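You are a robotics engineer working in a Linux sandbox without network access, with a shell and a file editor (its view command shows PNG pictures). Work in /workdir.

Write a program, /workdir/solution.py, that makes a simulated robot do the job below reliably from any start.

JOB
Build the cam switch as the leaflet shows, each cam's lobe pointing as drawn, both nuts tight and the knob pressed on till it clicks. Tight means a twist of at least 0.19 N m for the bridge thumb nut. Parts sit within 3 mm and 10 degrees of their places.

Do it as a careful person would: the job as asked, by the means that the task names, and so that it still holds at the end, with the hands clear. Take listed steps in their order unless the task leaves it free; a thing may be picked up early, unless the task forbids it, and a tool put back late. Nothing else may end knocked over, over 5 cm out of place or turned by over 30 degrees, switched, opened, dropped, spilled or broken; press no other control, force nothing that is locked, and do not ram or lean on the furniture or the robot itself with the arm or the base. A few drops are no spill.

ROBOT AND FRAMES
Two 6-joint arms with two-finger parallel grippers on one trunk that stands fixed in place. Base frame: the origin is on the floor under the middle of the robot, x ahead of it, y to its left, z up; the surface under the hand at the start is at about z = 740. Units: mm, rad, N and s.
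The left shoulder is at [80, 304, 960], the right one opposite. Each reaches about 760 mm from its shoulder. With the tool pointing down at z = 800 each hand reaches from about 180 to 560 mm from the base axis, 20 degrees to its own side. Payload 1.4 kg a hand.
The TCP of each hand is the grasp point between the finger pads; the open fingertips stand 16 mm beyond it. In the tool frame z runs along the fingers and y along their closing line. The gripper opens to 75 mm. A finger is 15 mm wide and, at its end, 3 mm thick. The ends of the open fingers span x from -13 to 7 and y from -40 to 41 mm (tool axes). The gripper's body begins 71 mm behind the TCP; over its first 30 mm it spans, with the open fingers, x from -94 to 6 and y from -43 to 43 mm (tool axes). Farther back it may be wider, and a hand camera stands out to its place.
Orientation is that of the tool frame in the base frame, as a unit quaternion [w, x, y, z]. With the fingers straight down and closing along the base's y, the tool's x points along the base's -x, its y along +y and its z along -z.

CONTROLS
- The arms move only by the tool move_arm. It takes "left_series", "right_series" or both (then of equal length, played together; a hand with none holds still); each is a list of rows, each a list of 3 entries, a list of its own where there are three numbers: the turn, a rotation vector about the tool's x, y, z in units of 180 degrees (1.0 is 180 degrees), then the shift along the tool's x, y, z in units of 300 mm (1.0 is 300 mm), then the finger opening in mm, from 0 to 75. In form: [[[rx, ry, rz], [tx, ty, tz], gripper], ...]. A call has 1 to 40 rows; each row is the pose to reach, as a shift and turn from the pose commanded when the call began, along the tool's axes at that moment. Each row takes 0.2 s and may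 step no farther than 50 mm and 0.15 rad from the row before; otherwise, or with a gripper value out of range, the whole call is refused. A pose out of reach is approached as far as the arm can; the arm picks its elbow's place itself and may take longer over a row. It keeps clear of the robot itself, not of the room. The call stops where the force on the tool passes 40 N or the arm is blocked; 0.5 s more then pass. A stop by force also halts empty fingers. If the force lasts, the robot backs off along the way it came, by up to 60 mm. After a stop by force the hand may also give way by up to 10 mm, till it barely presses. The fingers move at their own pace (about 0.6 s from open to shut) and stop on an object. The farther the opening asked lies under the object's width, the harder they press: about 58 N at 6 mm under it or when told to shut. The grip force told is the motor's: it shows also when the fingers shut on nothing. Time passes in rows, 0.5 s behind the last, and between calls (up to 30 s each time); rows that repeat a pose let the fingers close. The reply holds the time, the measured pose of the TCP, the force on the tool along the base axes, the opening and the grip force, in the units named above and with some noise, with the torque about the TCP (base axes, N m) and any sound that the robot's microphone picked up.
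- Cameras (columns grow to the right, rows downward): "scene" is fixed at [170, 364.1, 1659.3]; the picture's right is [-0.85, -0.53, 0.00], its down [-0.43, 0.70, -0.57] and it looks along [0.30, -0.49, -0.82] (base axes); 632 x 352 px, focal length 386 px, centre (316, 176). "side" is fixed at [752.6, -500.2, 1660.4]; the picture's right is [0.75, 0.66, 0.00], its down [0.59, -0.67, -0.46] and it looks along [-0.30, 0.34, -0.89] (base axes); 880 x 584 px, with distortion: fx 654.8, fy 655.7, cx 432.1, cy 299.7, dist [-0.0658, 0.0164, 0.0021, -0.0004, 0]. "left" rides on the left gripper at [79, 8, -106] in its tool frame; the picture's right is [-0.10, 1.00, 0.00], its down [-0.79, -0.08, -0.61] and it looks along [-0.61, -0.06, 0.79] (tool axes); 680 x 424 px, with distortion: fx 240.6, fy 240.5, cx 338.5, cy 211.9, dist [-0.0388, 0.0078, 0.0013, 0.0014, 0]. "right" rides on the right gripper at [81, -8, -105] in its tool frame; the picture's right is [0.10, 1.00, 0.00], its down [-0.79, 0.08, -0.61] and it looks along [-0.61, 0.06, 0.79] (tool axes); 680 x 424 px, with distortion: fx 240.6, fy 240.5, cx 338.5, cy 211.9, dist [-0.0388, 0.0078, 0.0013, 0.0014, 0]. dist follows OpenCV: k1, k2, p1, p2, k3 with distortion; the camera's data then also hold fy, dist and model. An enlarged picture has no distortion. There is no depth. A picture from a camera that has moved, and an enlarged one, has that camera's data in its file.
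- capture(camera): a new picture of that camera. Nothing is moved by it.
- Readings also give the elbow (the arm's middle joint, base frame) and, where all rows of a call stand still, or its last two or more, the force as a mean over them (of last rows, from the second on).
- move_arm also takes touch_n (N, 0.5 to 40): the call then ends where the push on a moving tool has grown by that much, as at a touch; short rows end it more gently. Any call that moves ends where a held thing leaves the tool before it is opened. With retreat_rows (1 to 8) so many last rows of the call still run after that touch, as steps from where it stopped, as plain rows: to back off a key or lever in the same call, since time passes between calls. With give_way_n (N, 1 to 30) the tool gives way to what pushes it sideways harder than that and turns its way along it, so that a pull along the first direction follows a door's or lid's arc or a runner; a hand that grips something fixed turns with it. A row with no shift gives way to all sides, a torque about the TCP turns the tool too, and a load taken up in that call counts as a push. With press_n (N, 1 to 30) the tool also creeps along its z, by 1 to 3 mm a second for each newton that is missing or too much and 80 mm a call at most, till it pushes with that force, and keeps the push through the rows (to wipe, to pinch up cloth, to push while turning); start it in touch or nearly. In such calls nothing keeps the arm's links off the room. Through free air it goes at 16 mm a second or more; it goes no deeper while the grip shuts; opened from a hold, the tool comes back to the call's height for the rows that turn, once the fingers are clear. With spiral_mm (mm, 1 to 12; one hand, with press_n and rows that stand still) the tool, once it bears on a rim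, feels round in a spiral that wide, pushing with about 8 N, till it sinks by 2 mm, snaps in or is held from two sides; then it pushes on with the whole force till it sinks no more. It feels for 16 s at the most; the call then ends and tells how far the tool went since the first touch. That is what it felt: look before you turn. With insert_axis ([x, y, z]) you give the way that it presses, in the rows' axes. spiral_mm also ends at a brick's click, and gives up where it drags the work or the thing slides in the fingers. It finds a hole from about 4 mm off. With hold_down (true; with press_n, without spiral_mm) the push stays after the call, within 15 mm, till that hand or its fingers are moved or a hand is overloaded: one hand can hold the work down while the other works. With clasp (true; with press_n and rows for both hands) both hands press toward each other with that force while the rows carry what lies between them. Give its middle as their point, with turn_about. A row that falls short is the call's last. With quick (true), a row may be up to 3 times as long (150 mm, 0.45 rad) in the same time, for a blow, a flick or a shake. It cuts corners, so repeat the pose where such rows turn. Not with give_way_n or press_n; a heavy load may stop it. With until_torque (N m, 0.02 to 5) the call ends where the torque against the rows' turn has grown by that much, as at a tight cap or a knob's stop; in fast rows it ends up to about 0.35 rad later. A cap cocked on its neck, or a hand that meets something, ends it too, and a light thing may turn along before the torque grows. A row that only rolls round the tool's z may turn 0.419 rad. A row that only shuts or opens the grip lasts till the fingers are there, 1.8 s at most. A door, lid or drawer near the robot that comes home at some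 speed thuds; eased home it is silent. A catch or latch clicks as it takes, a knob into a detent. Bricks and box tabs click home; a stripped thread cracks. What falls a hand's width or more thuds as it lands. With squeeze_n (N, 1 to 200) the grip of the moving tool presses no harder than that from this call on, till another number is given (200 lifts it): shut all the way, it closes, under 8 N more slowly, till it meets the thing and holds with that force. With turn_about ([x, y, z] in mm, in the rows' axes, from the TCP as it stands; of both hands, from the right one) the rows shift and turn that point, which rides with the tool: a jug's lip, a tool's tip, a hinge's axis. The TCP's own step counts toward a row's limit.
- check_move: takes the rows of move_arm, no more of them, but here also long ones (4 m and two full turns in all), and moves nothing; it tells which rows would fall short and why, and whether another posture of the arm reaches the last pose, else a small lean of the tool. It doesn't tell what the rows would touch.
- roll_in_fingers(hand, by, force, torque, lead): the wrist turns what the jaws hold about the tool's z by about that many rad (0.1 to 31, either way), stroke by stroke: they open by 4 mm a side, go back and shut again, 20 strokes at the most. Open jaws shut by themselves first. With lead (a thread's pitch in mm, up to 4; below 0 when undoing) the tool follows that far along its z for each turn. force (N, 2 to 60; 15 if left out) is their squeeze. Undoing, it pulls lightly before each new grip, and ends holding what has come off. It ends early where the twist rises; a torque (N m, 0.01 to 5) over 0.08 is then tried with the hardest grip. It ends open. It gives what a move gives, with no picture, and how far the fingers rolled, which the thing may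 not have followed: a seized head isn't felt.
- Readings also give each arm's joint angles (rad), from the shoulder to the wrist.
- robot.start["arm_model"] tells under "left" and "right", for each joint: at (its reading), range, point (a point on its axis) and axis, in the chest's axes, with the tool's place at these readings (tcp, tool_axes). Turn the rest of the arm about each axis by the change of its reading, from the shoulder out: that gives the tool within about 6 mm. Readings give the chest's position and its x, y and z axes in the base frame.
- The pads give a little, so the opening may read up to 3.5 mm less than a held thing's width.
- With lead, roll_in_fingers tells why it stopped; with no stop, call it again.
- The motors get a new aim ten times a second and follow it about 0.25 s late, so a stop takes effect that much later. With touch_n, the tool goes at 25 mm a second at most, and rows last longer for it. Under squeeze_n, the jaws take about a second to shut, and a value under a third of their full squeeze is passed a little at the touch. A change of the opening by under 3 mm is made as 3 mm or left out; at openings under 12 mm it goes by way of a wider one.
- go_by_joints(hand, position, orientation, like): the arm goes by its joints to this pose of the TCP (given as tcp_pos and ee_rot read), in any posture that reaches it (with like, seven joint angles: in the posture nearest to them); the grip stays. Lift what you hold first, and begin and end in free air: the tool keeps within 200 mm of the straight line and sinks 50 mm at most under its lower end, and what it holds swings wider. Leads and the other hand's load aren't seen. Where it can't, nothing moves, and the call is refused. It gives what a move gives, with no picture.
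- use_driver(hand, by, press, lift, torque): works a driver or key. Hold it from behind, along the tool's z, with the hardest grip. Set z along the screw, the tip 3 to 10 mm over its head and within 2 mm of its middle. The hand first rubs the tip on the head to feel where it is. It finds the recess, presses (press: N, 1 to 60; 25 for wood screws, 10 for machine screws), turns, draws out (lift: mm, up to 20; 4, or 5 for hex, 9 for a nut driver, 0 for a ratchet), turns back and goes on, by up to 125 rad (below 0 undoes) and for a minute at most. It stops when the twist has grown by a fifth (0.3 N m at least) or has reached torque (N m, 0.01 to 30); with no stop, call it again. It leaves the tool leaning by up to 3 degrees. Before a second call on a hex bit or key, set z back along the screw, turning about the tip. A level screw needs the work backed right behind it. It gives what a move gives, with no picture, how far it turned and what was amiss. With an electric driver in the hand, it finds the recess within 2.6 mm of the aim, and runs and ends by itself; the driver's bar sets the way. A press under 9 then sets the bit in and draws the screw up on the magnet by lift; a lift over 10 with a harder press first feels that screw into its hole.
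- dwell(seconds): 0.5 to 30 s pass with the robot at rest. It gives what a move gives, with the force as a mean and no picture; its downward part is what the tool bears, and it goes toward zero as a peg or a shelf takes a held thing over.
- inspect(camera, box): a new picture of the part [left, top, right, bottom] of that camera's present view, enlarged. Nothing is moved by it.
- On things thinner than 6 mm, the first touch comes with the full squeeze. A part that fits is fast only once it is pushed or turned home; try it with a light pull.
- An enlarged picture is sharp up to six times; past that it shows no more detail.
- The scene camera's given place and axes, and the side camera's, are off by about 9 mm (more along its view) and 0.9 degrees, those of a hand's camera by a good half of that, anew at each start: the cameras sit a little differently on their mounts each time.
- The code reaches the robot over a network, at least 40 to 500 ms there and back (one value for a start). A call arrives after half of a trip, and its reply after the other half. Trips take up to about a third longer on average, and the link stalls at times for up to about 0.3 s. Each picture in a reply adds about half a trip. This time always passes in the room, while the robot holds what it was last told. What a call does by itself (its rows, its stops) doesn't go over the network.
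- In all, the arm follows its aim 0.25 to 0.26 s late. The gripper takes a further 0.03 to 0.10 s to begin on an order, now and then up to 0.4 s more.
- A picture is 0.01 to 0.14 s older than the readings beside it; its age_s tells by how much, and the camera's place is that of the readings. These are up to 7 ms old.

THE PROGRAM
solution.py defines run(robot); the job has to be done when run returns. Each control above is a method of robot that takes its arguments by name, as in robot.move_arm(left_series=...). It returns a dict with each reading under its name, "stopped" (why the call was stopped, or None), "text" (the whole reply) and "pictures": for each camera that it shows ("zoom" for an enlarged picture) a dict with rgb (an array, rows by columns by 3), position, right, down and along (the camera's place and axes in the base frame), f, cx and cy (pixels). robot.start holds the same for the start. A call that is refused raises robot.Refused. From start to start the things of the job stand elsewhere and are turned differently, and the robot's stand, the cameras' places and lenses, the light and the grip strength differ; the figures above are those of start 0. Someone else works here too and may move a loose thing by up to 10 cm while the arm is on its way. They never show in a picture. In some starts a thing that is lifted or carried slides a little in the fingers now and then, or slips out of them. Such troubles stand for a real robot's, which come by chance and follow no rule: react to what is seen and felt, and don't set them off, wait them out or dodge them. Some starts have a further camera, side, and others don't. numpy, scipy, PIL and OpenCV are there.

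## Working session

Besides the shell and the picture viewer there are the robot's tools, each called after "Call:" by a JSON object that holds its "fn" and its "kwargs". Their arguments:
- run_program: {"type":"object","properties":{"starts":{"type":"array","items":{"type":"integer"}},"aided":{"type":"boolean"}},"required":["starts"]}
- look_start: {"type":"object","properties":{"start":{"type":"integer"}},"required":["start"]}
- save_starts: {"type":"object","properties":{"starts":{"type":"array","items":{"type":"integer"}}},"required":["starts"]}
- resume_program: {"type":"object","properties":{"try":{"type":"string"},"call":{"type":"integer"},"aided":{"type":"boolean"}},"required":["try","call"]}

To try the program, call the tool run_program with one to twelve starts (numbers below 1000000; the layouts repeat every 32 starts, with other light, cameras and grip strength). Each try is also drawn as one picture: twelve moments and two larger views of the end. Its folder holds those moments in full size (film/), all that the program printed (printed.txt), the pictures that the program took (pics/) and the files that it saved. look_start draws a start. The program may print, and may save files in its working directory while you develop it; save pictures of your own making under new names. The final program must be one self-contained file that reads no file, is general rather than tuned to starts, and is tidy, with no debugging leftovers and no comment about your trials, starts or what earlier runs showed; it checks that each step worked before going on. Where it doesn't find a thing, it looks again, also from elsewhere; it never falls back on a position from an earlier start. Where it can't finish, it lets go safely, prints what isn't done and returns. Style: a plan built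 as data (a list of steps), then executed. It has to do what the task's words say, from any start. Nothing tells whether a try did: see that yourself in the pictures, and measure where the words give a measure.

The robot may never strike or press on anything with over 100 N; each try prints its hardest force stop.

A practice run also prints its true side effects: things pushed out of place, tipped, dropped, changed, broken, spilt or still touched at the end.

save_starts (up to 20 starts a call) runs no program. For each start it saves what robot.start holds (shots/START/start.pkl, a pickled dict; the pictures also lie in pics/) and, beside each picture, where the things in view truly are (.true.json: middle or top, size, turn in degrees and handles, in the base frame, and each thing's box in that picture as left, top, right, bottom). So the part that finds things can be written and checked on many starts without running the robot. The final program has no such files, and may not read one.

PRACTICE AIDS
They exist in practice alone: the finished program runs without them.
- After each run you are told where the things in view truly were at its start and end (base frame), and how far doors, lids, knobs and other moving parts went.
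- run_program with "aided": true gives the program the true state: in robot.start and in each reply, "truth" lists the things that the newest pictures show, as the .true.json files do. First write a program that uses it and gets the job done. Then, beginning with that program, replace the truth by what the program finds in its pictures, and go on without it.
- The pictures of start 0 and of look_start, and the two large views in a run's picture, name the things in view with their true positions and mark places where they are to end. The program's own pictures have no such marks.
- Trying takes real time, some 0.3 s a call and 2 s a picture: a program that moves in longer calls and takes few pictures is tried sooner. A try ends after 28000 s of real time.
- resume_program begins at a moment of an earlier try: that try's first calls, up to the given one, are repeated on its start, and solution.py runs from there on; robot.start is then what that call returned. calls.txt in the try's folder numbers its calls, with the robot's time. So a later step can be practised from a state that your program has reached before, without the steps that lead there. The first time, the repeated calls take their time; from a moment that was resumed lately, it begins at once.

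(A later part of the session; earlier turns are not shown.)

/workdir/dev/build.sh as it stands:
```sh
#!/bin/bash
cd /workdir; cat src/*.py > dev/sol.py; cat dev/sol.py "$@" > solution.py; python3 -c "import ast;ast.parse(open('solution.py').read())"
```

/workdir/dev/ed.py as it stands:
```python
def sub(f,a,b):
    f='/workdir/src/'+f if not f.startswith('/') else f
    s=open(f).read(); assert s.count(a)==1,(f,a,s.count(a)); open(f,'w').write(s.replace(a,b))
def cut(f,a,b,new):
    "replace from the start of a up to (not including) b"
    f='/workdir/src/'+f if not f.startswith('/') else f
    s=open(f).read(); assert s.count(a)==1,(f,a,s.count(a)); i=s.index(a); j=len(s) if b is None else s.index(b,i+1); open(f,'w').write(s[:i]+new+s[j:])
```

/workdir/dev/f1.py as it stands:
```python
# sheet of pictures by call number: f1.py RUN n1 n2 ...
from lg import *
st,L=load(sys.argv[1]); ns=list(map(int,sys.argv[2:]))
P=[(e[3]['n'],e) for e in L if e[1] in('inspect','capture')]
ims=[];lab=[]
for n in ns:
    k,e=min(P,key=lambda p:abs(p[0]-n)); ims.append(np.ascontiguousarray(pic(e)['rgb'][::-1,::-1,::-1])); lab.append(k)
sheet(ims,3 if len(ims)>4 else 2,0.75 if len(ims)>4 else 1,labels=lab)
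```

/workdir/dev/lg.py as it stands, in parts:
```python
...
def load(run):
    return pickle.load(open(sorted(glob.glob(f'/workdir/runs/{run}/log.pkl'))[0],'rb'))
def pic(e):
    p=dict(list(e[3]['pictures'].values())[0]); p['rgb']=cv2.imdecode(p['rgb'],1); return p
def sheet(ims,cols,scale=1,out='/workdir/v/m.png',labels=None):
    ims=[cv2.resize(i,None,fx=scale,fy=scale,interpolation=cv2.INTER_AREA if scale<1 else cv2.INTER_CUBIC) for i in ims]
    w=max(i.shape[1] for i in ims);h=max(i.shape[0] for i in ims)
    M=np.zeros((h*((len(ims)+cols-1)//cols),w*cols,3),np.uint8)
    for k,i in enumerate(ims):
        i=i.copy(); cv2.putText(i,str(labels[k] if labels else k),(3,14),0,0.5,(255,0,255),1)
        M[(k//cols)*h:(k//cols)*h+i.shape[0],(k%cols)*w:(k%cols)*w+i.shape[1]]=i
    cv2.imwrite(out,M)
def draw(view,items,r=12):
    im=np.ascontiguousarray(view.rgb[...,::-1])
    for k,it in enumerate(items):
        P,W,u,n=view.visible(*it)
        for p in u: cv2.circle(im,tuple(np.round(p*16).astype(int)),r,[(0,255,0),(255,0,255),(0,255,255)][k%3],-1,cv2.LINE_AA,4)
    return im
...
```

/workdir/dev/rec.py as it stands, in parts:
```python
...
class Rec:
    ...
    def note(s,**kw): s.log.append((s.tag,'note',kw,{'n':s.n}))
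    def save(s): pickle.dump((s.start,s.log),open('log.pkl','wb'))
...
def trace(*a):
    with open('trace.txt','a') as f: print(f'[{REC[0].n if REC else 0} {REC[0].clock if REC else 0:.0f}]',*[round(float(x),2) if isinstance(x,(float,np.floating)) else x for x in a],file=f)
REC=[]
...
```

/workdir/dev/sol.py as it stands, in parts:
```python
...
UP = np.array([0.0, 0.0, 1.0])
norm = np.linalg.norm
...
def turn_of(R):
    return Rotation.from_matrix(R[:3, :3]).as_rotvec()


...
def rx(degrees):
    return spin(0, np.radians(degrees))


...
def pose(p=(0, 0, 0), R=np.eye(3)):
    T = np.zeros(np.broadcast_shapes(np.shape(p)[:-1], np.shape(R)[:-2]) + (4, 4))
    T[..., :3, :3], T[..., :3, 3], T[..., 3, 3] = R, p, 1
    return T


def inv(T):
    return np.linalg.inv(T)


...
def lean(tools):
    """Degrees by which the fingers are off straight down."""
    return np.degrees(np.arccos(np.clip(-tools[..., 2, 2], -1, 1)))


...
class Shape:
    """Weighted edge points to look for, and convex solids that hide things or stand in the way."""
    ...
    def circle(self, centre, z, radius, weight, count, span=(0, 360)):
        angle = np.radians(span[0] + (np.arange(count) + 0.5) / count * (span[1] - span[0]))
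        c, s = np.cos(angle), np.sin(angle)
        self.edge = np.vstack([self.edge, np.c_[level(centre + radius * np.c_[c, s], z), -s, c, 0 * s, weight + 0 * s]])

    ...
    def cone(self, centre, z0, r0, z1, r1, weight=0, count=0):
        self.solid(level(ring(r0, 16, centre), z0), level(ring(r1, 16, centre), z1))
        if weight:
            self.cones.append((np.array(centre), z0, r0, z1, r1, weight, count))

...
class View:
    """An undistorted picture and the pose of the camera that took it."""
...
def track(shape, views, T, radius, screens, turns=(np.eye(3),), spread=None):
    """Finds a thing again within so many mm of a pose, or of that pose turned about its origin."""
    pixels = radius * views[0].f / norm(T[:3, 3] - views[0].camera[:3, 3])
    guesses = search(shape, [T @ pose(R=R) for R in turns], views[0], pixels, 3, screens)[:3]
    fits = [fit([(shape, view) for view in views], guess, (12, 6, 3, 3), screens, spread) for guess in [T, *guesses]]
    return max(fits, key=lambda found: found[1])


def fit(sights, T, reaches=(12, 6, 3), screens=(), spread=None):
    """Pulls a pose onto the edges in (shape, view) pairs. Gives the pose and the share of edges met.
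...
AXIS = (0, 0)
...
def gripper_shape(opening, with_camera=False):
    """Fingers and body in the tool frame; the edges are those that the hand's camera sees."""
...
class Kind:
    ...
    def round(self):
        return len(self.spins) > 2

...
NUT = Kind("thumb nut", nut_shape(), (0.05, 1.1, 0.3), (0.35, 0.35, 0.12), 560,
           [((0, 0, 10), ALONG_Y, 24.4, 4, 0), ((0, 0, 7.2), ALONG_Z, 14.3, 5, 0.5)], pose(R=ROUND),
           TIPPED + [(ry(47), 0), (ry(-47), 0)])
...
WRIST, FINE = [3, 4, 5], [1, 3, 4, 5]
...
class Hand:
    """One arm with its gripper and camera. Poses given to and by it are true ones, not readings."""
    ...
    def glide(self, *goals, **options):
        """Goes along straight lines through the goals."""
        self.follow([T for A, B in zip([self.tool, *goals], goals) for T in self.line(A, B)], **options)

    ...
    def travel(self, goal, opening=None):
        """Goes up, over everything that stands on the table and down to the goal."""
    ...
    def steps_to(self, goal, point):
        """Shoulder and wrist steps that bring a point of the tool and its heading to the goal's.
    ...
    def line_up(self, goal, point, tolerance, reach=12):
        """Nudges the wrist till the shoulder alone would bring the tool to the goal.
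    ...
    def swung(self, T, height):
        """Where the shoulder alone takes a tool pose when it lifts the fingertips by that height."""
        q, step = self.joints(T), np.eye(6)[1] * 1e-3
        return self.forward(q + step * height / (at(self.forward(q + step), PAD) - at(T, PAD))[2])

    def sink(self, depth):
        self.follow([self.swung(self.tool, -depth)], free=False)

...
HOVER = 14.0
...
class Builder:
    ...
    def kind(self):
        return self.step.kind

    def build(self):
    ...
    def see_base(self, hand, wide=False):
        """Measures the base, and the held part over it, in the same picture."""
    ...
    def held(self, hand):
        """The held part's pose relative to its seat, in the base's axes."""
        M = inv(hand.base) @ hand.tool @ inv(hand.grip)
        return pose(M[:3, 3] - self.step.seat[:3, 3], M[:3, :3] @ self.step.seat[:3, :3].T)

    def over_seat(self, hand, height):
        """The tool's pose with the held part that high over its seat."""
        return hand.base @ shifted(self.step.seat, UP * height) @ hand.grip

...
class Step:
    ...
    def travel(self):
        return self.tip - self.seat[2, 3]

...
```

View /workdir/runs/018_start0/film.png

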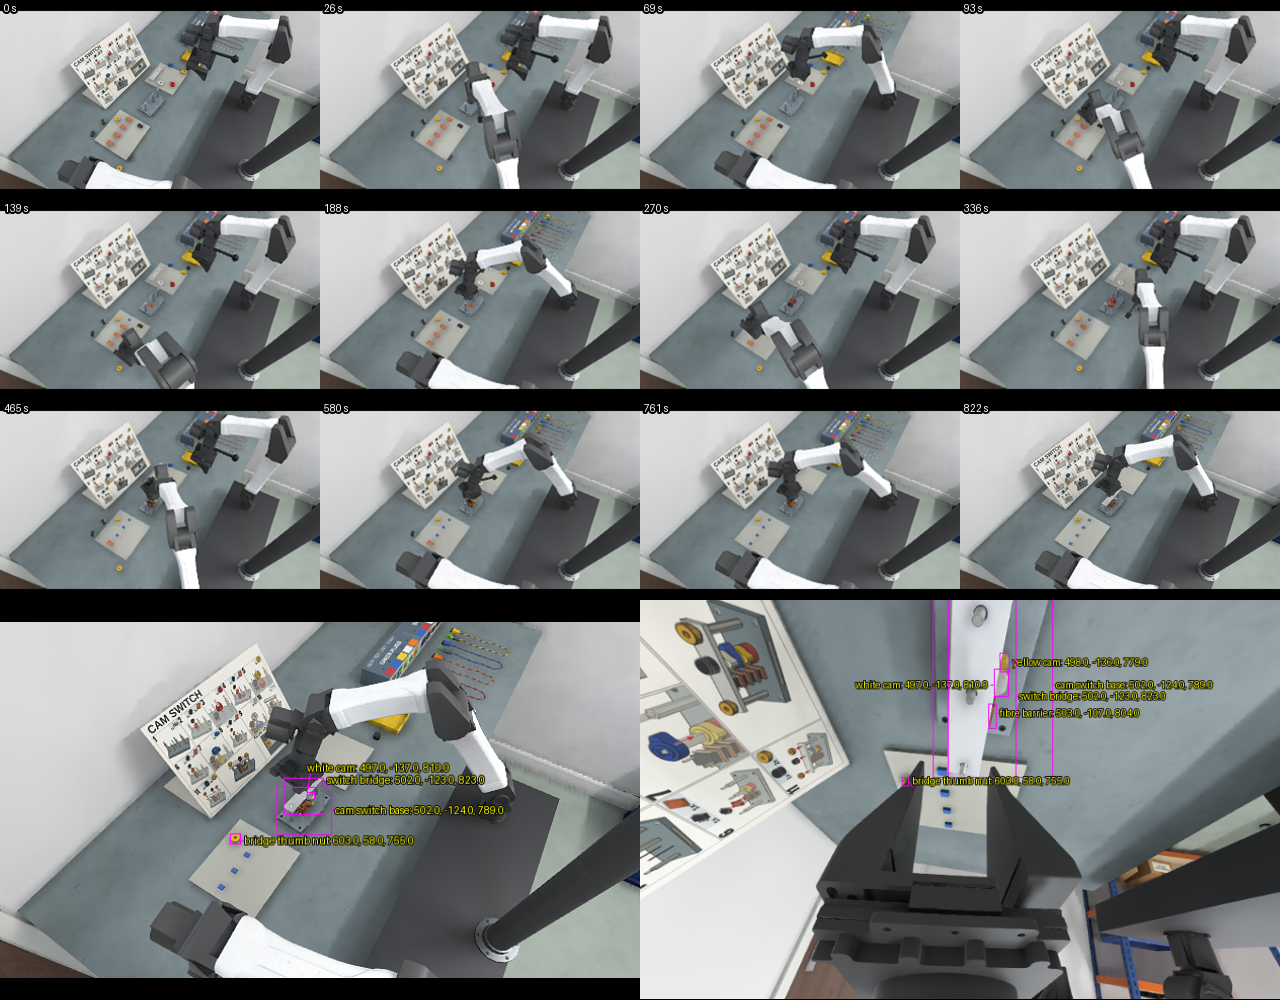

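```bash
cd /workdir && python3 - <<'E'
import json
d=json.load(open('shots/0/pics/000_scene.true.json')) if False else None
import glob
f=glob.glob('shots/0/**/*.true.json',recursive=True); print(f)
d=json.load(open(f[0]))
for t in d if isinstance(d,list) else d.get('things',d): print(t)
E
```

```text
['shots/0/pics/000_side.true.json', 'shots/0/pics/000_scene.true.json', 'shots/0/pics/000_right.true.json', 'shots/0/pics/000_left.true.json']
{'name': 'cam switch base', 'centre': [502.0, -123.0, 789.0], 'size': [144.0, 84.0, 99.0], 'yaw': -94.0, 'tilt': 0, 'foot_top_z': [740.0, 839.0], 'box': [410, 256, 513, 357]}
{'name': 'fibre barrier', 'centre': [550.0, 183.0, 757.0], 'size': [20.0, 34.0, 5.0], 'yaw': -90.0, 'tilt': 0, 'foot_top_z': [755.0, 760.0], 'box': [589, 192, 613, 211]}
{'name': 'lever switch', 'centre': [665.0, 189.0, 745.0], 'size': [27.0, 28.0, 10.0], 'yaw': 38.0, 'tilt': 0, 'foot_top_z': [740.0, 750.0], 'box': [649, 233, 666, 251]}
{'name': 'red cam', 'centre': [474.0, -306.0, 756.0], 'size': [37.0, 30.0, 15.0], 'yaw': -25.0, 'tilt': 0, 'foot_top_z': [748.0, 763.0], 'box': [355, 365, 377, 391]}
{'name': 'fibre barrier', 'centre': [550.0, 131.0, 757.0], 'size': [20.0, 34.0, 5.0], 'yaw': -90.0, 'tilt': 0, 'foot_top_z': [755.0, 760.0], 'box': [571, 210, 595, 231]}
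{'name': 'lever switch', 'centre': [665.0, 109.0, 745.0], 'size': [27.0, 28.0, 10.0], 'yaw': -117.0, 'tilt': 0, 'foot_top_z': [740.0, 750.0], 'box': [623, 264, 642, 284]}
{'name': 'yellow cam', 'centre': [460.0, -427.0, 756.0], 'size': [37.0, 30.0, 15.0], 'yaw': 31.0, 'tilt': 0, 'foot_top_z': [748.0, 763.0], 'box': [285, 420, 313, 444]}
{'name': 'fibre barrier', 'centre': [550.0, 79.0, 757.0], 'size': [20.0, 34.0, 5.0], 'yaw': -90.0, 'tilt': 0, 'foot_top_z': [755.0, 760.0], 'box': [554, 230, 578, 251]}
{'name': 'lever switch', 'centre': [424.0, 190.0, 747.0], 'size': [27.0, 28.0, 10.0], 'yaw': 0.0, 'tilt': 17, 'foot_top_z': [738.0, 756.0], 'box': [533, 155, 554, 172]}
{'name': 'blue cam', 'centre': [562.0, -442.0, 752.0], 'size': [37.0, 30.0, 15.0], 'yaw': -124.0, 'tilt': 18, 'foot_top_z': [738.0, 767.0], 'box': [330, 479, 358, 502]}
{'name': 'fibre barrier', 'centre': [550.0, 27.0, 757.0], 'size': [20.0, 34.0, 5.0], 'yaw': -90.0, 'tilt': 0, 'foot_top_z': [755.0, 760.0], 'box': [534, 250, 559, 271]}
{'name': 'lever switch', 'centre': [480.0, 28.0, 753.0], 'size': [27.0, 28.0, 10.0], 'yaw': -90.0, 'tilt': 0, 'foot_top_z': [748.0, 758.0], 'box': [502, 228, 522, 247]}
{'name': 'white cam', 'centre': [541.0, -273.0, 756.0], 'size': [37.0, 30.0, 15.0], 'yaw': 0.0, 'tilt': 0, 'foot_top_z': [748.0, 763.0], 'box': [404, 378, 426, 403]}
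{'name': 'switch bridge', 'centre': [603.0, -335.0, 752.0], 'size': [136.0, 30.0, 8.0], 'yaw': -90.0, 'tilt': 0, 'foot_top_z': [748.0, 756.0], 'box': [378, 410, 459, 497]}
{'name': 'bridge thumb nut', 'centre': [437.0, 256.0, 747.0], 'size': [25.0, 24.0, 15.0], 'yaw': -125.0, 'tilt': 0, 'foot_top_z': [740.0, 755.0], 'box': [564, 138, 579, 152]}
{'name': 'bridge thumb nut', 'centre': [603.0, 58.0, 755.0], 'size': [25.0, 24.0, 15.0], 'yaw': 118.0, 'tilt': 0, 'foot_top_z': [748.0, 763.0], 'box': [576, 259, 593, 276]}
```

```bash
cd /workdir && cat > dev/s1.py <<'E'
from lg import *
st,L=load('018_start0')
e=[e for e in L if e[1]=='inspect'][-1]
print({k:(v if k!='pictures' else {c:{kk:vv for kk,vv in p.items() if kk!='rgb'} for c,p in v.items()}) for k,v in e[3].items()})
e=[e for e in L if e[1]=='move_arm'][-1]
print(e[3]['text'])
print(np.degrees(st['arm_model']['left']['range']))
print(st.keys())
E
cd dev && python3 s1.py; grep -n "cannot\|Step" ../runs/018_start*/printed.txt | head -20
```

```text
{'stopped': None, 'text': '1.31 times; it has an f, cx and cy of its own', '1.31 times; it has an f, cx and cy of its own': '', 'pictures': {'zoom': {'position': array([ 480.2, -222.3,  964.4]), 'right': array([-0.99,  0.09, -0.13]), 'down': array([-0.05,  0.59,  0.8 ]), 'along': array([ 0.15,  0.8 , -0.58]), 'f': 314.3, 'cx': 322.3, 'cy': 294.0, 'age_s': 0.021}}, 'n': 499}
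clock: 821.1
left_tcp_pos: [301.4, 329.9, 963.7]
left_ee_rot: [0.043, -0.013, 0.999, -0.007]
left_force: [-0.6, 1.1, 0.4]
left_ft_torque: [0.0, -0.03, -0.01]
left_gripper_width: 39.3
left_grasp_force: 0.1
left_joint angles: [-0.122, -0.019, 0.0, 1.897, 1.18, 1.546, -0.096]
left_elbow: [75.1, 302.0, 1224.0]
right_tcp_pos: [499.5, -116.8, 886.0]
right_ee_rot: [0.145, -0.638, 0.754, 0.055]
right_force: [5.8, 1.6, 1.8]
right_ft_torque: [-0.01, 0.06, -0.01]
right_gripper_width: 41.2
right_grasp_force: 0.1
right_joint angles: [0.405, 0.696, 0.0, 1.25, 0.944, 1.382, -0.976]
right_elbow: [234.1, -224.9, 1161.9]
right joints allow a turn about the tool's z of: [3.142, -1.047]
chest position: [-0.1, 0.1, 960.1]
chest axes: [[1.0, 0.0, 0.0], [0.0, 1.0, 0.0], [0.0, 0.0, 1.0]]
[[-148.  173.]
 [ -88.  118.]
 [   0.    0.]
 [   2.  175.]
 [ -88.   88.]
 [   2.  178.]
 [-118.  118.]]
dict_keys(['stopped', 'text', 'clock', 'left_tcp_pos', 'left_ee_rot', 'left_force', 'left_ft_torque', 'left_gripper_width', 'left_grasp_force', 'left_joint angles', 'left_elbow', 'right_tcp_pos', 'right_ee_rot', 'right_force', 'right_ft_torque', 'right_gripper_width', 'right_grasp_force', 'right_joint angles', 'right_elbow', 'chest position', 'chest axes', 'pictures', 'arm_model'])
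../runs/018_start15/printed.txt:1:Step 10, barrier: it does not go over its posts
../runs/018_start15/printed.txt:2:Step 10, barrier: it does not go over its posts
../runs/018_start15/printed.txt:3:Step 10, barrier: it does not go over its posts
../runs/018_start15/printed.txt:4:Step 10, barrier: it does not go over its posts
../runs/018_start15/printed.txt:5:Step 10, barrier: it does not go over its posts
../runs/018_start15/printed.txt:6:Step 10, barrier: it does not go over its posts
../runs/018_start15/printed.txt:7:Step 10, barrier: it does not go over its posts
../runs/018_start15/printed.txt:8:Step 10, barrier: it does not go over its posts
../runs/018_start15/printed.txt:9:Step 10, barrier: it does not go over its posts
../runs/018_start15/printed.txt:10:Step 10, barrier: it does not go over its posts
../runs/018_start15/printed.txt:11:Step 10, barrier: it does not go over its posts
../runs/018_start15/printed.txt:12:Step 10, barrier: it does not go over its posts
../runs/018_start2/printed.txt:1:Step 13, bridge: the base cannot be made out
../runs/018_start2/printed.txt:2:Step 13, bridge: the base cannot be made out
../runs/018_start2/printed.txt:3:Step 13, bridge: the base cannot be made out
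../runs/018_start9/printed.txt:1:Step 11, switch: it cannot be made out in the hand
```

```bash
cd /workdir && cat > dev/x_main.py <<'E'
def state_of(b): return dict(number=b.number,hands=[{k:v for k,v in vars(h).items() if k not in('robot','chain','lens','reply')}|{'reply':{k:v for k,v in h.reply.items() if k not in('pictures','arm_model')}} for h in b.hands],
    more={k:v for k,v in vars(b).items() if k not in('robot','hands','route','number')})
BUILDER=[]
def note_state(**kw):
    if BUILDER: REC[0].note(state=state_of(BUILDER[0]),**kw)
_do=Builder.do_step
class Done(BaseException): pass
def _stepped(self,*a):
    r=REC[0]; note_state(step=self.number); r.tag=f's{self.number}'; trace('=== step',self.number,self.kind.name)
    if self.number>=LIMIT: raise Done
    _do(self,*a); r.save()
Builder.do_step=_stepped
_fol=Hand.follow
def _followed(self,*a,**k):
    _fol(self,*a,**k); note_state()
Hand.follow=_followed
def signature(r):
    return np.array(r['left_tcp_pos']+r['right_tcp_pos'] if isinstance(r.get('left_tcp_pos'),list) else np.r_[r['left_tcp_pos'],r['right_tcp_pos']]) if 'left_tcp_pos' in r else np.tile(r['pictures']['zoom']['position'],2)
RES=None; EXPERIMENT=None
def main(robot):
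    global calibrate
    robot.tag='calib'
    if 'arm_model' not in robot.start or (RES and robot.start.get('clock')!=0):
        import base64,zlib
        items=pickle.loads(zlib.decompress(base64.b64decode(RES)))
        sig,n,start,state=min(items,key=lambda it:norm(it[0]-signature(robot.start)))
        print('resumed at',n,'sig miss',norm(sig-signature(robot.start)))
        for p in start['pictures'].values(): p['rgb']=np.zeros(p['rgb'],np.uint8)
        robot.start=start; robot.n=n
        b=Builder(robot); b.number=state['number']; vars(b).update(state.get('more',{}))
        for h,s in zip(b.hands,state['hands']): vars(h).update(s)
        calibrate=lambda *a:None
    else: b=Builder(robot)
    BUILDER.append(b)
    try: EXPERIMENT(b) if EXPERIMENT else b.build()
    except Done: pass
E
cat > dev/mkres.py <<'E'
# mkres.py RUN:N ... -> dev/x_res.py (state after call N; N=sK means start of step K)
from lg import *
import base64,zlib
items=[]
for a in sys.argv[1:]:
    run,n=a.split(':'); st,L=load(run)
    S=[(e[3]['n'],e[2]['state']) for e in L if e[1]=='note' and 'state' in e[2]]
    if n[0]=='s': n=[k for k,s in S if s['number']==int(n[1:])][0]
    n=int(n); near=[k for k,s in S if abs(k-n)<8]
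    assert n in near,near
    state=[s for k,s in S if k==n][-1]
    r=[e[3] for e in L if e[1]!='note' and e[3]['n']==n][0]
    sig=np.r_[r['left_tcp_pos'],r['right_tcp_pos']] if 'left_tcp_pos' in r else np.tile(r['pictures']['zoom']['position'],2)
    st=dict(st); st['pictures']={c:{**p,'rgb':p['rgb'].shape} for c,p in st['pictures'].items() if c in('left','right')}
    last=[e[3] for e in L if e[1]!='note' and e[3]['n']<=n and 'left_tcp_pos' in e[3]][-1]
    for h in state['hands']: h.setdefault('reply',{k:v for k,v in last.items() if k!='pictures'})
    items.append((sig,n,st,state)); print(run,n,'step',state['number'])
open('/workdir/dev/x_res.py','w').write('RES=%r\n'%base64.b64encode(zlib.compress(pickle.dumps(items))).decode())
E
cat > dev/x_exp.py <<'E'
LIMIT=99
def EXPERIMENT(b):
    def finish(self,hand,drop): raise Done
    def thread(self,hand):
        step=self.step
        hand.travel(hand.swung(self.over_seat(hand, step.travel), HOVER))
        self.see_base(hand, wide=True)
        for patience in range(20):
            entry, point = self.over_seat(hand, step.travel - 0.5), inv(hand.grip)[:3, 3]
            steps, shifts = hand.steps_to(entry, point)
            gap = -shifts[1, 2]
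            trace('gap', gap, self.held(hand)[:2, 3], np.degrees(turn_of(self.held(hand))))
            if not 3 < gap < HOVER + 6 or np.abs(steps[WRIST]).max() > np.radians(1.5):
                hand.glide(hand.swung(entry, 10 + max(0, 3 - gap) / 2), free=gap > 3)
            elif hand.line_up(entry, point, step.play * (1 + patience / 30), 0.6 * self.kind.radius):
                hand.sink(gap + 9)
                self.see_base(hand)
                trace('entered', self.held(hand)[:3, 3] - UP * step.travel, np.degrees(turn_of(self.held(hand))),lean(hand.tool))
                note_state()
                raise Done
            self.see_base(hand)
    Builder.thread=thread
    b.build()
E
cd dev && python3 mkres.py 018_start0:s13 018_start9:s13 018_start2:s13 && ./build.sh dev/rec.py dev/x_main.py dev/x_res.py dev/x_exp.py
```

```text
018_start0 499 step 13
018_start9 503 step 13
018_start2 572 step 13
```

Call:
{"fn": "resume_program", "kwargs": {"try": "018_start0", "call": 499}}

```text
start 0: the program ran to its end; ended at 906 s after 54 calls; force stops 0; side effects: cs nut0 is still touched; picture: runs/019_start0/film.png
truly, at the start (base frame, mm): cam switch base middle [502.0, -123.0, 789.0], turned -94.0 degrees; fibre barrier middle [550.0, 183.0, 757.0], turned -90.0 degrees; lever switch middle [665.0, 189.0, 745.0], turned 38.0 degrees; red cam middle [474.0, -306.0, 756.0], turned -25.0 degrees; fibre barrier middle [550.0, 131.0, 757.0], turned -90.0 degrees; lever switch middle [665.0, 109.0, 745.0], turned -117.0 degrees; yellow cam middle [460.0, -427.0, 756.0], turned 31.0 degrees; fibre barrier middle [550.0, 79.0, 757.0], turned -90.0 degrees; lever switch middle [424.0, 190.0, 747.0], turned 0.0 degrees; blue cam middle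 [562.0, -442.0, 752.0], turned -124.0 degrees; fibre barrier middle [550.0, 27.0, 757.0], turned -90.0 degrees; lever switch middle [480.0, 28.0, 753.0], turned -90.0 degrees; white cam middle [541.0, -273.0, 756.0], turned 0.0 degrees; switch bridge middle [603.0, -335.0, 752.0], turned -90.0 degrees; bridge thumb nut middle [437.0, 256.0, 747.0], turned -125.0 degrees; bridge thumb nut middle [603.0, 58.0, 755.0], turned 118.0 degrees
truly, at the end (base frame, mm): cam switch base middle [502.0, -124.0, 789.0], turned -94.0 degrees; fibre barrier middle [503.0, -107.0, 804.0], turned -95.0 degrees; lever switch middle [504.0, -105.0, 812.0], turned -94.0 degrees; red cam middle [505.0, -137.0, 764.0], turned -4.0 degrees; fibre barrier middle [503.0, -107.0, 774.0], turned -95.0 degrees; lever switch middle [504.0, -105.0, 797.0], turned -95.0 degrees; yellow cam middle [498.0, -136.0, 779.0], turned 176.0 degrees; fibre barrier middle [504.0, -106.0, 789.0], turned -95.0 degrees; lever switch middle [503.0, -105.0, 766.0], turned -94.0 degrees; blue cam middle [501.0, -140.0, 794.0], turned -94.0 degrees; fibre barrier middle [504.0, -107.0, 758.0], turned -94.0 degrees; lever switch middle [504.0, -105.0, 781.0], turned -94.0 degrees; white cam middle [497.0, -137.0, 810.0], turned 175.0 degrees; switch bridge middle [502.0, -123.0, 823.0], turned -95.0 degrees; bridge thumb nut middle [399.0, 249.0, 857.0], turned -106.0 degrees; bridge thumb nut middle [603.0, 58.0, 755.0], turned 118.0 degrees
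resumed at 572 sig miss 426.4913012008569
Step 14, thumb nut: the right arm was stopped on its way
Step 14, thumb nut: the fingers missed it
Step 14, thumb nut: the left arm was stopped on its way
Step 14, thumb nut: the left arm was stopped on its way
Step 14, thumb nut: the left arm was stopped on its way
Step 14, thumb nut: the left arm was stopped on its way
Step 14, thumb nut: the left arm was stopped on its way
Step 14, thumb nut: the left arm was stopped on its way
Step 14, thumb nut: the left arm was stopped on its way
Step 14, thumb nut: the left arm was stopped on its way
Step 14, thumb nut: the left arm was stopped on its way
Step 14, thumb nut: the left arm was stopped on its way
Stopped: the thumb nut could not be fitted. Not done: thumb nut, thumb nut, knob
Traceback (most recent call last):
  File "solution.py", line 1545, in run
    try: main(robot)
         ~~~~^^^^^^^
  File "solution.py", line 1597, in main
    try: EXPERIMENT(b) if EXPERIMENT else b.build()
         ~~~~~~~~~~^^^
  File "solution.py", line 1622, in EXPERIMENT
    b.build()
    ~~~~~~~^^
  File "solution.py", line 1274, in build
    hand.park()
    ~~~~~~~~~^^
  File "solution.py", line 855, in park
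    self.travel(rest)
    ~~~~~~~~~~~^^^^^^
  File "solution.py", line 793, in travel
    self.follow(self.climb(shifted(self.tool, UP * 10)), free=False)
    ~~~~~~~~~~~^^^^^^^^^^^^^^^^^^^^^^^^^^^^^^^^^^^^^^^^^^^^^^^^^^^^^
  File "solution.py", line 1577, in _followed
    _fol(self,*a,**k); note_state()
    ~~~~^^^^^^^^^^^^^
  File "solution.py", line 767, in follow
    raise Trouble(f"the {self.side} arm was stopped on its way")
<run_path>.Trouble: the left arm was stopped on its way
real 139 cpu 14 120
```

```bash
cd /workdir && python3 - <<'E'
import sys; sys.path.insert(0,'dev')
from ed import *
sub('/workdir/dev/mkres.py',"    for h in state['hands']: h.setdefault","    sig=np.r_[last['left_tcp_pos'],last['right_tcp_pos']]\n    for h in state['hands']: h.setdefault")
sub('/workdir/dev/x_main.py',"print('resumed at',n,","print(list(robot.start),list(robot.start['pictures']),robot.start['text'][:200]); print('resumed at',n,")
E
cd dev && python3 mkres.py 018_start0:s13 018_start9:s13 018_start2:s13 && ./build.sh dev/rec.py dev/x_main.py dev/x_res.py dev/x_exp.py
```

```text
018_start0 499 step 13
018_start9 503 step 13
018_start2 572 step 13
```

Call:
{"fn": "resume_program", "kwargs": {"try": "018_start0", "call": 499}}

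```text
start 0: the program ran to its end; ended at 923 s after 71 calls; force stops 0; side effects: cs nut0 is still touched; picture: runs/020_start0/film.png
truly, at the start (base frame, mm): cam switch base middle [502.0, -123.0, 789.0], turned -94.0 degrees; fibre barrier middle [550.0, 183.0, 757.0], turned -90.0 degrees; lever switch middle [665.0, 189.0, 745.0], turned 38.0 degrees; red cam middle [474.0, -306.0, 756.0], turned -25.0 degrees; fibre barrier middle [550.0, 131.0, 757.0], turned -90.0 degrees; lever switch middle [665.0, 109.0, 745.0], turned -117.0 degrees; yellow cam middle [460.0, -427.0, 756.0], turned 31.0 degrees; fibre barrier middle [550.0, 79.0, 757.0], turned -90.0 degrees; lever switch middle [424.0, 190.0, 747.0], turned 0.0 degrees; blue cam middle [562.0, -442.0, 752.0], turned -124.0 degrees; fibre barrier middle [550.0, 27.0, 757.0], turned -90.0 degrees; lever switch middle [480.0, 28.0, 753.0], turned -90.0 degrees; white cam middle [541.0, -273.0, 756.0], turned 0.0 degrees; switch bridge middle [603.0, -335.0, 752.0], turned -90.0 degrees; bridge thumb nut middle [437.0, 256.0, 747.0], turned -125.0 degrees; bridge thumb nut middle [603.0, 58.0, 755.0], turned 118.0 degrees
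truly, at the end (base frame, mm): cam switch base middle [502.0, -124.0, 789.0], turned -94.0 degrees; fibre barrier middle [503.0, -107.0, 804.0], turned -95.0 degrees; lever switch middle [504.0, -105.0, 812.0], turned -94.0 degrees; red cam middle [505.0, -137.0, 764.0], turned -4.0 degrees; fibre barrier middle [503.0, -107.0, 774.0], turned -95.0 degrees; lever switch middle [504.0, -105.0, 797.0], turned -95.0 degrees; yellow cam middle [498.0, -136.0, 779.0], turned 176.0 degrees; fibre barrier middle [504.0, -106.0, 789.0], turned -95.0 degrees; lever switch middle [503.0, -105.0, 766.0], turned -94.0 degrees; blue cam middle [501.0, -140.0, 794.0], turned -94.0 degrees; fibre barrier middle [504.0, -107.0, 758.0], turned -94.0 degrees; lever switch middle [504.0, -105.0, 781.0], turned -94.0 degrees; white cam middle [497.0, -137.0, 810.0], turned 175.0 degrees; switch bridge middle [502.0, -123.0, 823.0], turned -95.0 degrees; bridge thumb nut middle [511.0, -67.0, 852.0], turned -66.0 degrees; bridge thumb nut middle [603.0, 58.0, 755.0], turned 118.0 degrees
['stopped', 'text', 'clock', 'left_tcp_pos', 'left_ee_rot', 'left_force', 'left_ft_torque', 'left_gripper_width', 'left_grasp_force', 'left_joint angles', 'left_elbow', 'right_tcp_pos', 'right_ee_rot', 'right_force', 'right_ft_torque', 'right_gripper_width', 'right_grasp_force', 'right_joint angles', 'right_elbow', 'chest position', 'chest axes', '1.31 times; it has an f, cx and cy of its own', 'pictures', 'arm_model'] ['zoom'] 1.31 times; it has an f, cx and cy of its own
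resumed at 499 sig miss 0.479583152331221
Traceback (most recent call last):
  File "solution.py", line 1545, in run
    try: main(robot)
         ~~~~^^^^^^^
  File "solution.py", line 1597, in main
    try: EXPERIMENT(b) if EXPERIMENT else b.build()
         ~~~~~~~~~~^^^
  File "solution.py", line 1622, in EXPERIMENT
    b.build()
    ~~~~~~~^^
  File "solution.py", line 1269, in build
    self.do_step()
    ~~~~~~~~~~~~^^
  File "solution.py", line 1573, in _stepped
    _do(self,*a); r.save()
    ~~~^^^^^^^^^
  File "solution.py", line 1287, in do_step
    return self.step.finish(self, hand, drop)
           ~~~~~~~~~~~~~~~~^^^^^^^^^^^^^^^^^^
  File "solution.py", line 1486, in screw_home
    raise NotImplementedError
NotImplementedError
real 229 cpu 10 163
```

```bash
cd /workdir && cat runs/020_start0/trace.txt | cut -c1-170
```

```text
[499 0] === step 13 thumb nut
[503 832] spot thumb nut [433.52 254.88 753.  ] 0.66 True
[503 832] fetch thumb nut left [np.float64(0.89), np.float64(1.91)] [432.57 254.57 743.92] 0.83 35.18 40.4
[505 839] again 0.67 [-0.39  4.2  -4.63] [-0.66 -0.18 -7.8 ]
[507 842] again 0.57 [-1.02  0.44 -1.38] [ 0.1  -0.02 -8.58]
[507 842]   lineup 0 4.89 [ 1.5  -2.1  -0.8  -7.75] -9.09
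[508 844]   lineup 1 1.85 [ 1.48  0.12  0.05 -1.31] -9.1
[509 846]   lineup 2 1.19 [ 1.44 -0.01 -0.18  0.74] -8.76
[510 846] again 0.59 [-0.13 -0.81  0.32] [ 0.1  -0.18 16.74]
[510 846]   lineup 0 2.13 [ 1.51 -0.68 -0.16 -1.58] -9.22
[511 848]   lineup 1 0.66 [ 1.46 -0.09  0.1   0.26] -8.93
[512 848] again 0.58 [ 0.28 -0.01 -0.01] [-0.07 -0.1   1.96]
[512 848]   lineup 0 2.49 [ 1.56 -0.8  -0.14 -2.04] -9.47
[513 850]   lineup 1 2.66 [ 1.46  0.65 -0.07  0.29] -9.0
[514 851]   lineup 2 0.54 [ 1.5  -0.05 -0.11  0.15] -9.17
[515 854] sunk 9.27 [-0.77 -0.47 -0.13]
[516 855] closed 23.0 57.9
[518 858]  grip 0.56 23.0 [-0.34 -0.6   0.07] [ -0.57   0.98 -16.  ]
[518 858] route 13 left 0.62 0.0 2.21
[521 863]  base 0.76 [1.38 1.46 0.1 ] [0.01 0.09 0.31]
[521 863]  grip 0.61 23.0 [ 0.07  0.07 -0.08] [-0.05 -0.15 12.43]
[521 863] gap 15.47 [ 5.01 -1.52] [ 0.66 -1.15 11.67]
[523 866]  base 0.5 [-1.45 -0.86 -1.71] [-0.82 -0.05 -0.59]
[523 866]  grip 0.61 23.0 [ 0.01  0.21 -0.05] [ 0.11  0.11 -0.01]
[523 866] gap 9.03 [-1.16  1.56] [ 1.37 -0.16  0.67]
[523 866]   lineup 0 2.43 [ 0.93 -0.32  0.69  0.36] -9.03
[524 868]   lineup 1 1.59 [ 0.92 -0.22 -0.39 -0.13] -8.93
[525 869]   lineup 2 1.3 [ 0.93 -0.27 -0.05 -0.14] -8.96
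[527 870]  base 0.54 [ 0.6  -0.29 -0.19] [0.01 0.03 0.01]
[527 870]  grip 0.6 23.0 [ 0.06  0.17 -0.06] [-0.04 -0.08 -0.53]
[527 870] gap 9.5 [ 0.82 -0.11] [ 1.05 -0.63 -0.7 ]
[527 870]   lineup 0 1.94 [ 0.98 -0.33 -0.35 -0.61] -9.5
[528 872]   lineup 1 0.8 [ 0.94 -0.11 -0.16  0.16] -9.13
[529 873]   lineup 2 0.58 [ 0.94 -0.12 -0.05  0.12] -9.13
[530 873]  base 0.53 [-0.07  0.21 -0.23] [-0.15  0.08 -0.  ]
[530 873]  grip 0.62 23.0 [-0.12 -0.75  0.22] [-0.27 -0.18 -1.05]
[530 873] gap 10.18 [1.02 0.11] [ 1.12 -1.2  -1.02]
[530 873]   lineup 0 1.8 [ 1.05 -0.26 -0.44 -0.93] -10.18
[531 874]   lineup 1 0.85 [ 1.05 -0.16 -0.08  0.31] -10.22
[532 876]   lineup 2 1.16 [ 1.04 -0.11 -0.32 -0.02] -10.11
[534 877]  base 0.53 [-1.1  -0.61  0.11] [ 0.01  0.03 -0.  ]
[534 877]  grip 0.6 23.0 [-0.1   0.18 -0.01] [ 0.21  0.19 -4.05]
[534 877] gap 9.56 [-0.32  2.28] [ 1.68 -0.95 -4.04]
[536 880]  base 0.52 [-0.35 -0.98  0.23] [0.   0.   0.01]
[536 880]  grip 0.62 23.0 [ 0.02 -0.02 -0.  ] [-0.04 -0.17 10.08]
[536 880] gap 8.67 [-2.28  1.58] [ 0.55 -0.55 10.26]
[538 882]  base 0.74 [0.6  1.77 2.3 ] [0.89 0.01 0.59]
[538 882]  grip 0.59 23.0 [ 0.56  1.38 -0.44] [ 0.27  0.02 -0.29]
[538 882] gap 1.62 [2.92 2.39] [-0.26 -0.38 -0.81]
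[540 885]  base 0.69 [-0.41 -0.72 -0.09] [-0.21 -0.09 -0.28]
[540 885]  grip 0.62 23.0 [-0.37 -1.    0.34] [-0.26 -0.03 12.03]
[540 885] gap 8.22 [-1.51 -0.1 ] [ 0.34 -0.17 12.18]
[542 888]  base 0.75 [-0.14  0.26 -0.06] [0.04 0.01 0.01]
[542 888]  grip 0.57 23.0 [ 0.84  1.19 -0.48] [ 0.15 -0.1  11.59]
[542 888] gap 6.3 [1.91 1.66] [ 0.48 -0.61 11.53]
[544 891]  base 0.7 [-1.01 -0.53  0.04] [ 0.12  0.07 -0.02]
[544 891]  grip 0.62 23.0 [-0.96 -0.78  0.53] [ 0.42 -0.11 11.44]
[544 891] gap 11.32 [-0.29  1.09] [ 1.02 -0.61 11.44]
[546 894]  base 0.72 [-0.06  0.55  0.51] [ 0.15 -0.17 -0.06]
[546 894]  grip 0.63 23.0 [-0.   -0.21 -0.09] [ -0.59   0.07 -14.03]
[546 894] gap 8.89 [0.84 0.84] [  0.05   0.07 -13.84]
[548 897]  base 0.76 [ 0.43 -1.01 -0.5 ] [ 0.08  0.06 -0.05]
[548 897]  grip 0.62 23.0 [ 0.23  0.39 -0.08] [ 0.22 -0.08  0.68]
[548 897] gap 10.0 [-2.05  2.81] [ 0.89 -0.45  0.98]
[548 897]   lineup 0 3.52 [ 1.03 -0.26  1.12  0.4 ] -10.0
[549 899]   lineup 1 0.76 [ 1.   -0.15  0.04 -0.18] -9.71
[550 899]  base 0.75 [ 0.47  0.5  -0.02] [0.04 0.05 0.12]
[550 899]  grip 0.63 23.0 [-0.47 -0.46  0.33] [  0.34  -0.1  -12.37]
[550 899] gap 10.51 [0.69 0.2 ] [  0.95  -1.18 -12.66]
[552 902]  base 0.75 [ 0.16 -0.77 -0.2 ] [-0.07 -0.08 -0.14]
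[552 902]  grip 0.6 23.0 [ 0.52  0.51 -0.41] [-0.76 -0.03 -0.17]
[552 902] gap 9.24 [-0.97  1.64] [-0.01 -0.25  0.21]
[552 902]   lineup 0 2.2 [ 0.95 -0.28  0.51 -0.11] -9.24
[553 903]   lineup 1 1.63 [ 0.96 -0.31  0.11 -0.28] -9.26
[554 904]   lineup 2 1.48 [ 0.95 -0.32  0.08  0.11] -9.24
[556 906]  base 0.71 [-0.12  2.21  0.51] [-0.02  0.29  0.63]
[556 906]  grip 0.6 23.0 [-0.28 -0.54  0.21] [-0.06 -0.16  0.42]
[556 906] gap 8.36 [2.11 0.47] [-0.57 -1.54  0.03]
[556 906]   lineup 0 1.54 [ 0.86 -0.05 -0.38  0.31] -8.36
[557 907]   lineup 1 0.62 [ 0.88 -0.1   0.09 -0.11] -8.56
[558 907]  base 0.73 [ 0.08 -0.36 -0.1 ] [-0.04 -0.08 -0.17]
[558 907]  grip 0.6 23.0 [ 0.62  1.19 -0.46] [ 0.19  0.16 12.29]
[558 907] gap 7.82 [1.05 2.34] [-0.11 -0.75 12.45]
[560 910]  base 0.71 [-0.39  0.78  0.36] [-0.03 -0.01 -0.06]
[560 910]  grip 0.59 23.0 [-0.6  -0.5   0.39] [  0.38  -0.13 -11.93]
[560 910] gap 6.3 [-0.34  0.65] [  0.97  -0.22 -11.63]
[562 913]  base 0.72 [ 0.49 -1.53 -0.49] [-0.05 -0.15 -0.3 ]
[562 913]  grip 0.6 23.0 [ 0.63  0.86 -0.49] [ -0.42  -0.07 -12.61]
[562 913] gap 8.58 [-1.46  2.15] [  0.26  -0.16 -12.37]
[564 916]  base 0.67 [-0.02 -0.64  0.01] [-0.    0.01  0.01]
[564 916]  grip 0.6 23.0 [-0.42 -1.58  0.53] [-0.29 -0.06 -1.14]
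[564 916] gap 9.96 [-0.65  0.92] [ 0.38 -0.56 -1.03]
[564 916]   lineup 0 2.36 [ 1.03 -0.31  0.01 -1.28] -9.96
[565 917]   lineup 1 1.36 [ 1.   -0.29  0.23  0.29] -9.7
[566 919]   lineup 2 1.26 [ 0.99 -0.28 -0.04  0.19] -9.62
[568 920]  base 0.71 [ 1.39  1.02 -0.3 ] [-0.01 -0.04  0.03]
[568 920]  grip 0.59 23.0 [-0.13 -0.3   0.1 ] [  0.03  -0.01 -18.8 ]
[568 920] gap 9.82 [ 1.59 -0.51] [  0.24  -1.67 -18.65]
[570 923]  base 0.75 [-0.76 -0.38  0.16] [ 0.01 -0.08 -0.15]
[570 923]  grip 0.65 23.0 [-0.04  0.28 -0.06] [ 0.09 -0.01 10.42]
```

```bash
cd /workdir/dev && python3 f1.py 020_start0 505 510 518 570
```

```text
(no output)
```

View /workdir/v/m.png

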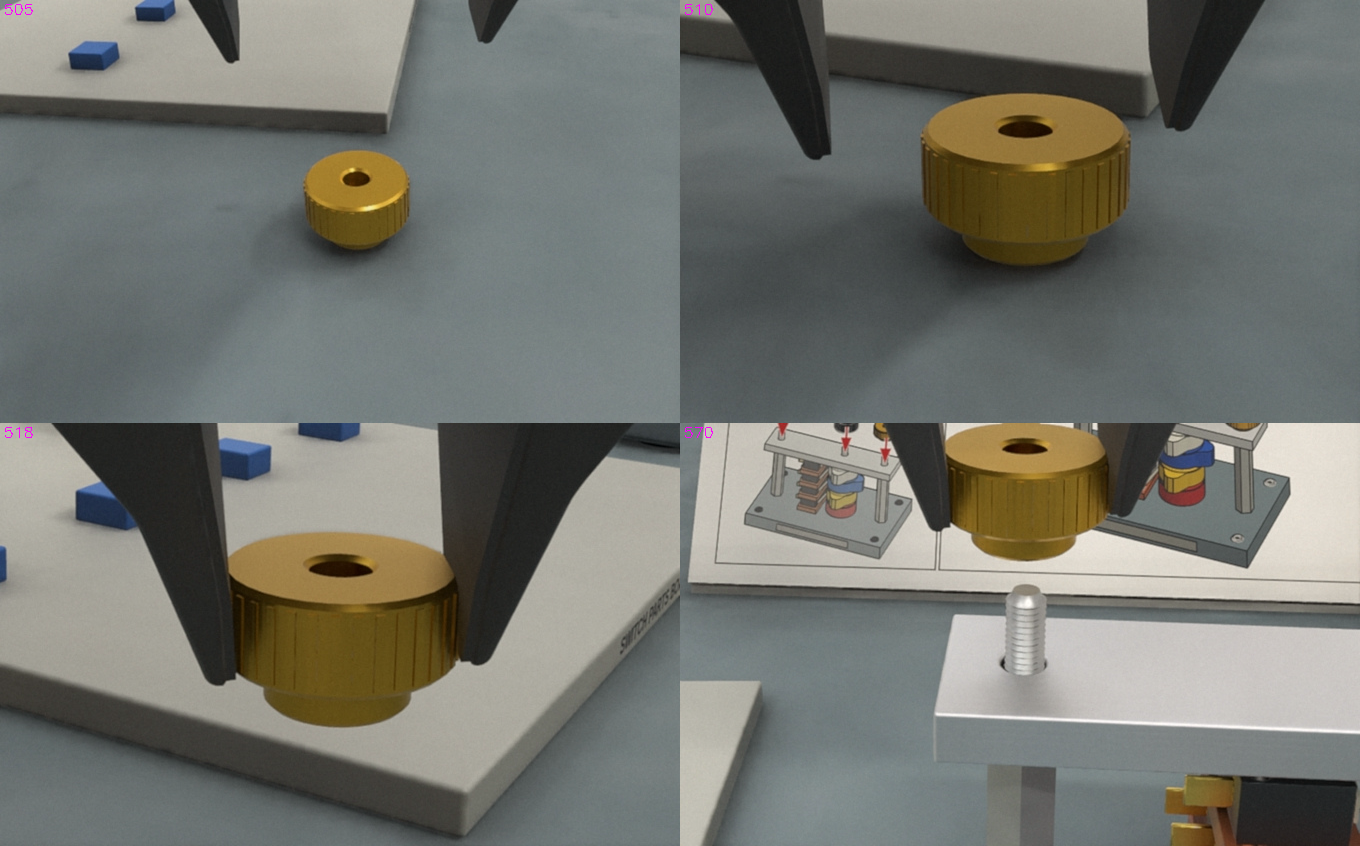

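```bash
cd /workdir/dev && cat > n1.py <<'E'
from lg import *
import sol
def views(run):
    st,L=load(run); out={}
    for e,f in zip(L,L[1:]):
        if e[1]=='inspect' and f[1]=='note' and 'look' in f[2]:
            v=View(pic(e),f[2]['cam']); v.info=f[2]; out[e[3]['n']]=v
    return out
def nut(p):
    R,Rb,zc,rc,H,c,rh,rh2,c2=p
    shape = Shape()
    shape.cone(AXIS, 0, rc, zc, rc, 1, 3)
    shape.cone(AXIS, zc, R, H-c, R, 1, 5)
    shape.cone(AXIS, H-c, Rb, H, Rb-c)
    shape.circle(AXIS,0,rc+.01,1,20); shape.circle(AXIS,zc,Rb,1,32); shape.circle(AXIS,H-c,Rb+.01,.7,32); shape.circle(AXIS,H,Rb-c,.7,32)
    shape.circle(AXIS,H,rh,1,12)
    return shape
if __name__=='__main__':
    V=views('020_start0'); S=[]
    for n in (505,507,510,518,527,542,570):
        v=V[n]; i=v.info; scr=[(gripper_shape(round(i['width']*2)/2),i['tool'])]
        g=i['tool']@inv(i['grip']) if i['grip'] is not None else pose([431.5,259,738.5])
        T,s=track(NUT.shape,[v],g,8,scr); S.append([v,T,scr]); print(n,s,T[:3,3])
    def score(p,keep=False):
        sh=nut(p); t=0
        for it in S:
            T,s=fit([(sh,it[0])],it[1],(5,3,3),it[2]); t+=s
            if keep: it[1]=T
        return t/len(S)
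    p=np.array([12.1,12.1,4.8,7.6,14.3,.8,3.6,3,0.]); best=score(p,True)
    for st in (.4,.2,.2,.1,.1,.05):
        for k in range(2,7):
            for d in (st,-st):
                q=p.copy(); q[k]+=d; s=score(q)
                if s>best: p,best=q,s; score(p,True)
        print(p,best)
    sh=nut(p)
    sheet([draw(v,[(sh,T,scr)],20)[::-1,::-1] for v,T,scr in [S[k] for k in (0,2,3,6)]],2)
    for v,T,scr in S: print(T[:3,3],(inv(T)@v.info['tool'])[:3,3],lean(T@pose(R=rx(180))))
E
python3 n1.py
```

```text
505 0.657655704278577 [432.31 258.78 739.33]
507 0.5312608724451366 [431.12 259.26 737.95]
510 0.5867768708834413 [431.09 258.35 738.23]
518 0.5404065607294908 [428.99 258.29 776.84]
527 0.5967236660567087 [505.52 -66.49 839.77]
542 0.5494674812413247 [505.41 -67.58 840.13]
570 0.6351000268023533 [506.54 -65.4  841.29]
[12.1 12.1  5.2  7.2 13.9  0.8  3.6  3.   0. ] 0.6589583919620999
[12.1 12.1  5.2  7.4 14.1  0.6  3.6  3.   0. ] 0.7008094091317609
[12.1 12.1  5.2  7.4 14.3  0.6  3.8  3.   0. ] 0.7191767334580678
[12.1 12.1  5.2  7.4 14.3  0.6  3.7  3.   0. ] 0.7246264379300449
[12.1 12.1  5.2  7.4 14.3  0.6  3.7  3.   0. ] 0.7246264379300449
[12.1  12.1   5.2   7.35 14.3   0.6   3.7   3.    0.  ] 0.7254639254865377
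[431.78 261.   740.85] [-1.88 -1.96 59.66] 0.4124727580938322
[430.79 260.36 738.4 ] [-0.73  3.16 27.48] 0.3104757083636125
[430.61 259.59 738.76] [ 3.36  2.52 27.74] 0.37586461766870055
[428.48 259.34 777.25] [-2.76  2.52 18.84] 1.3788869781508977
[504.19 -65.87 840.27] [-0.49 -4.01 18.96] 0.6159794077009503
[503.81 -66.3  840.82] [-2.21 -4.03 19.13] 0.5824872286202637
[505.42 -65.35 841.66] [-0.18 -4.2  18.97] 0.7972437426157932
```

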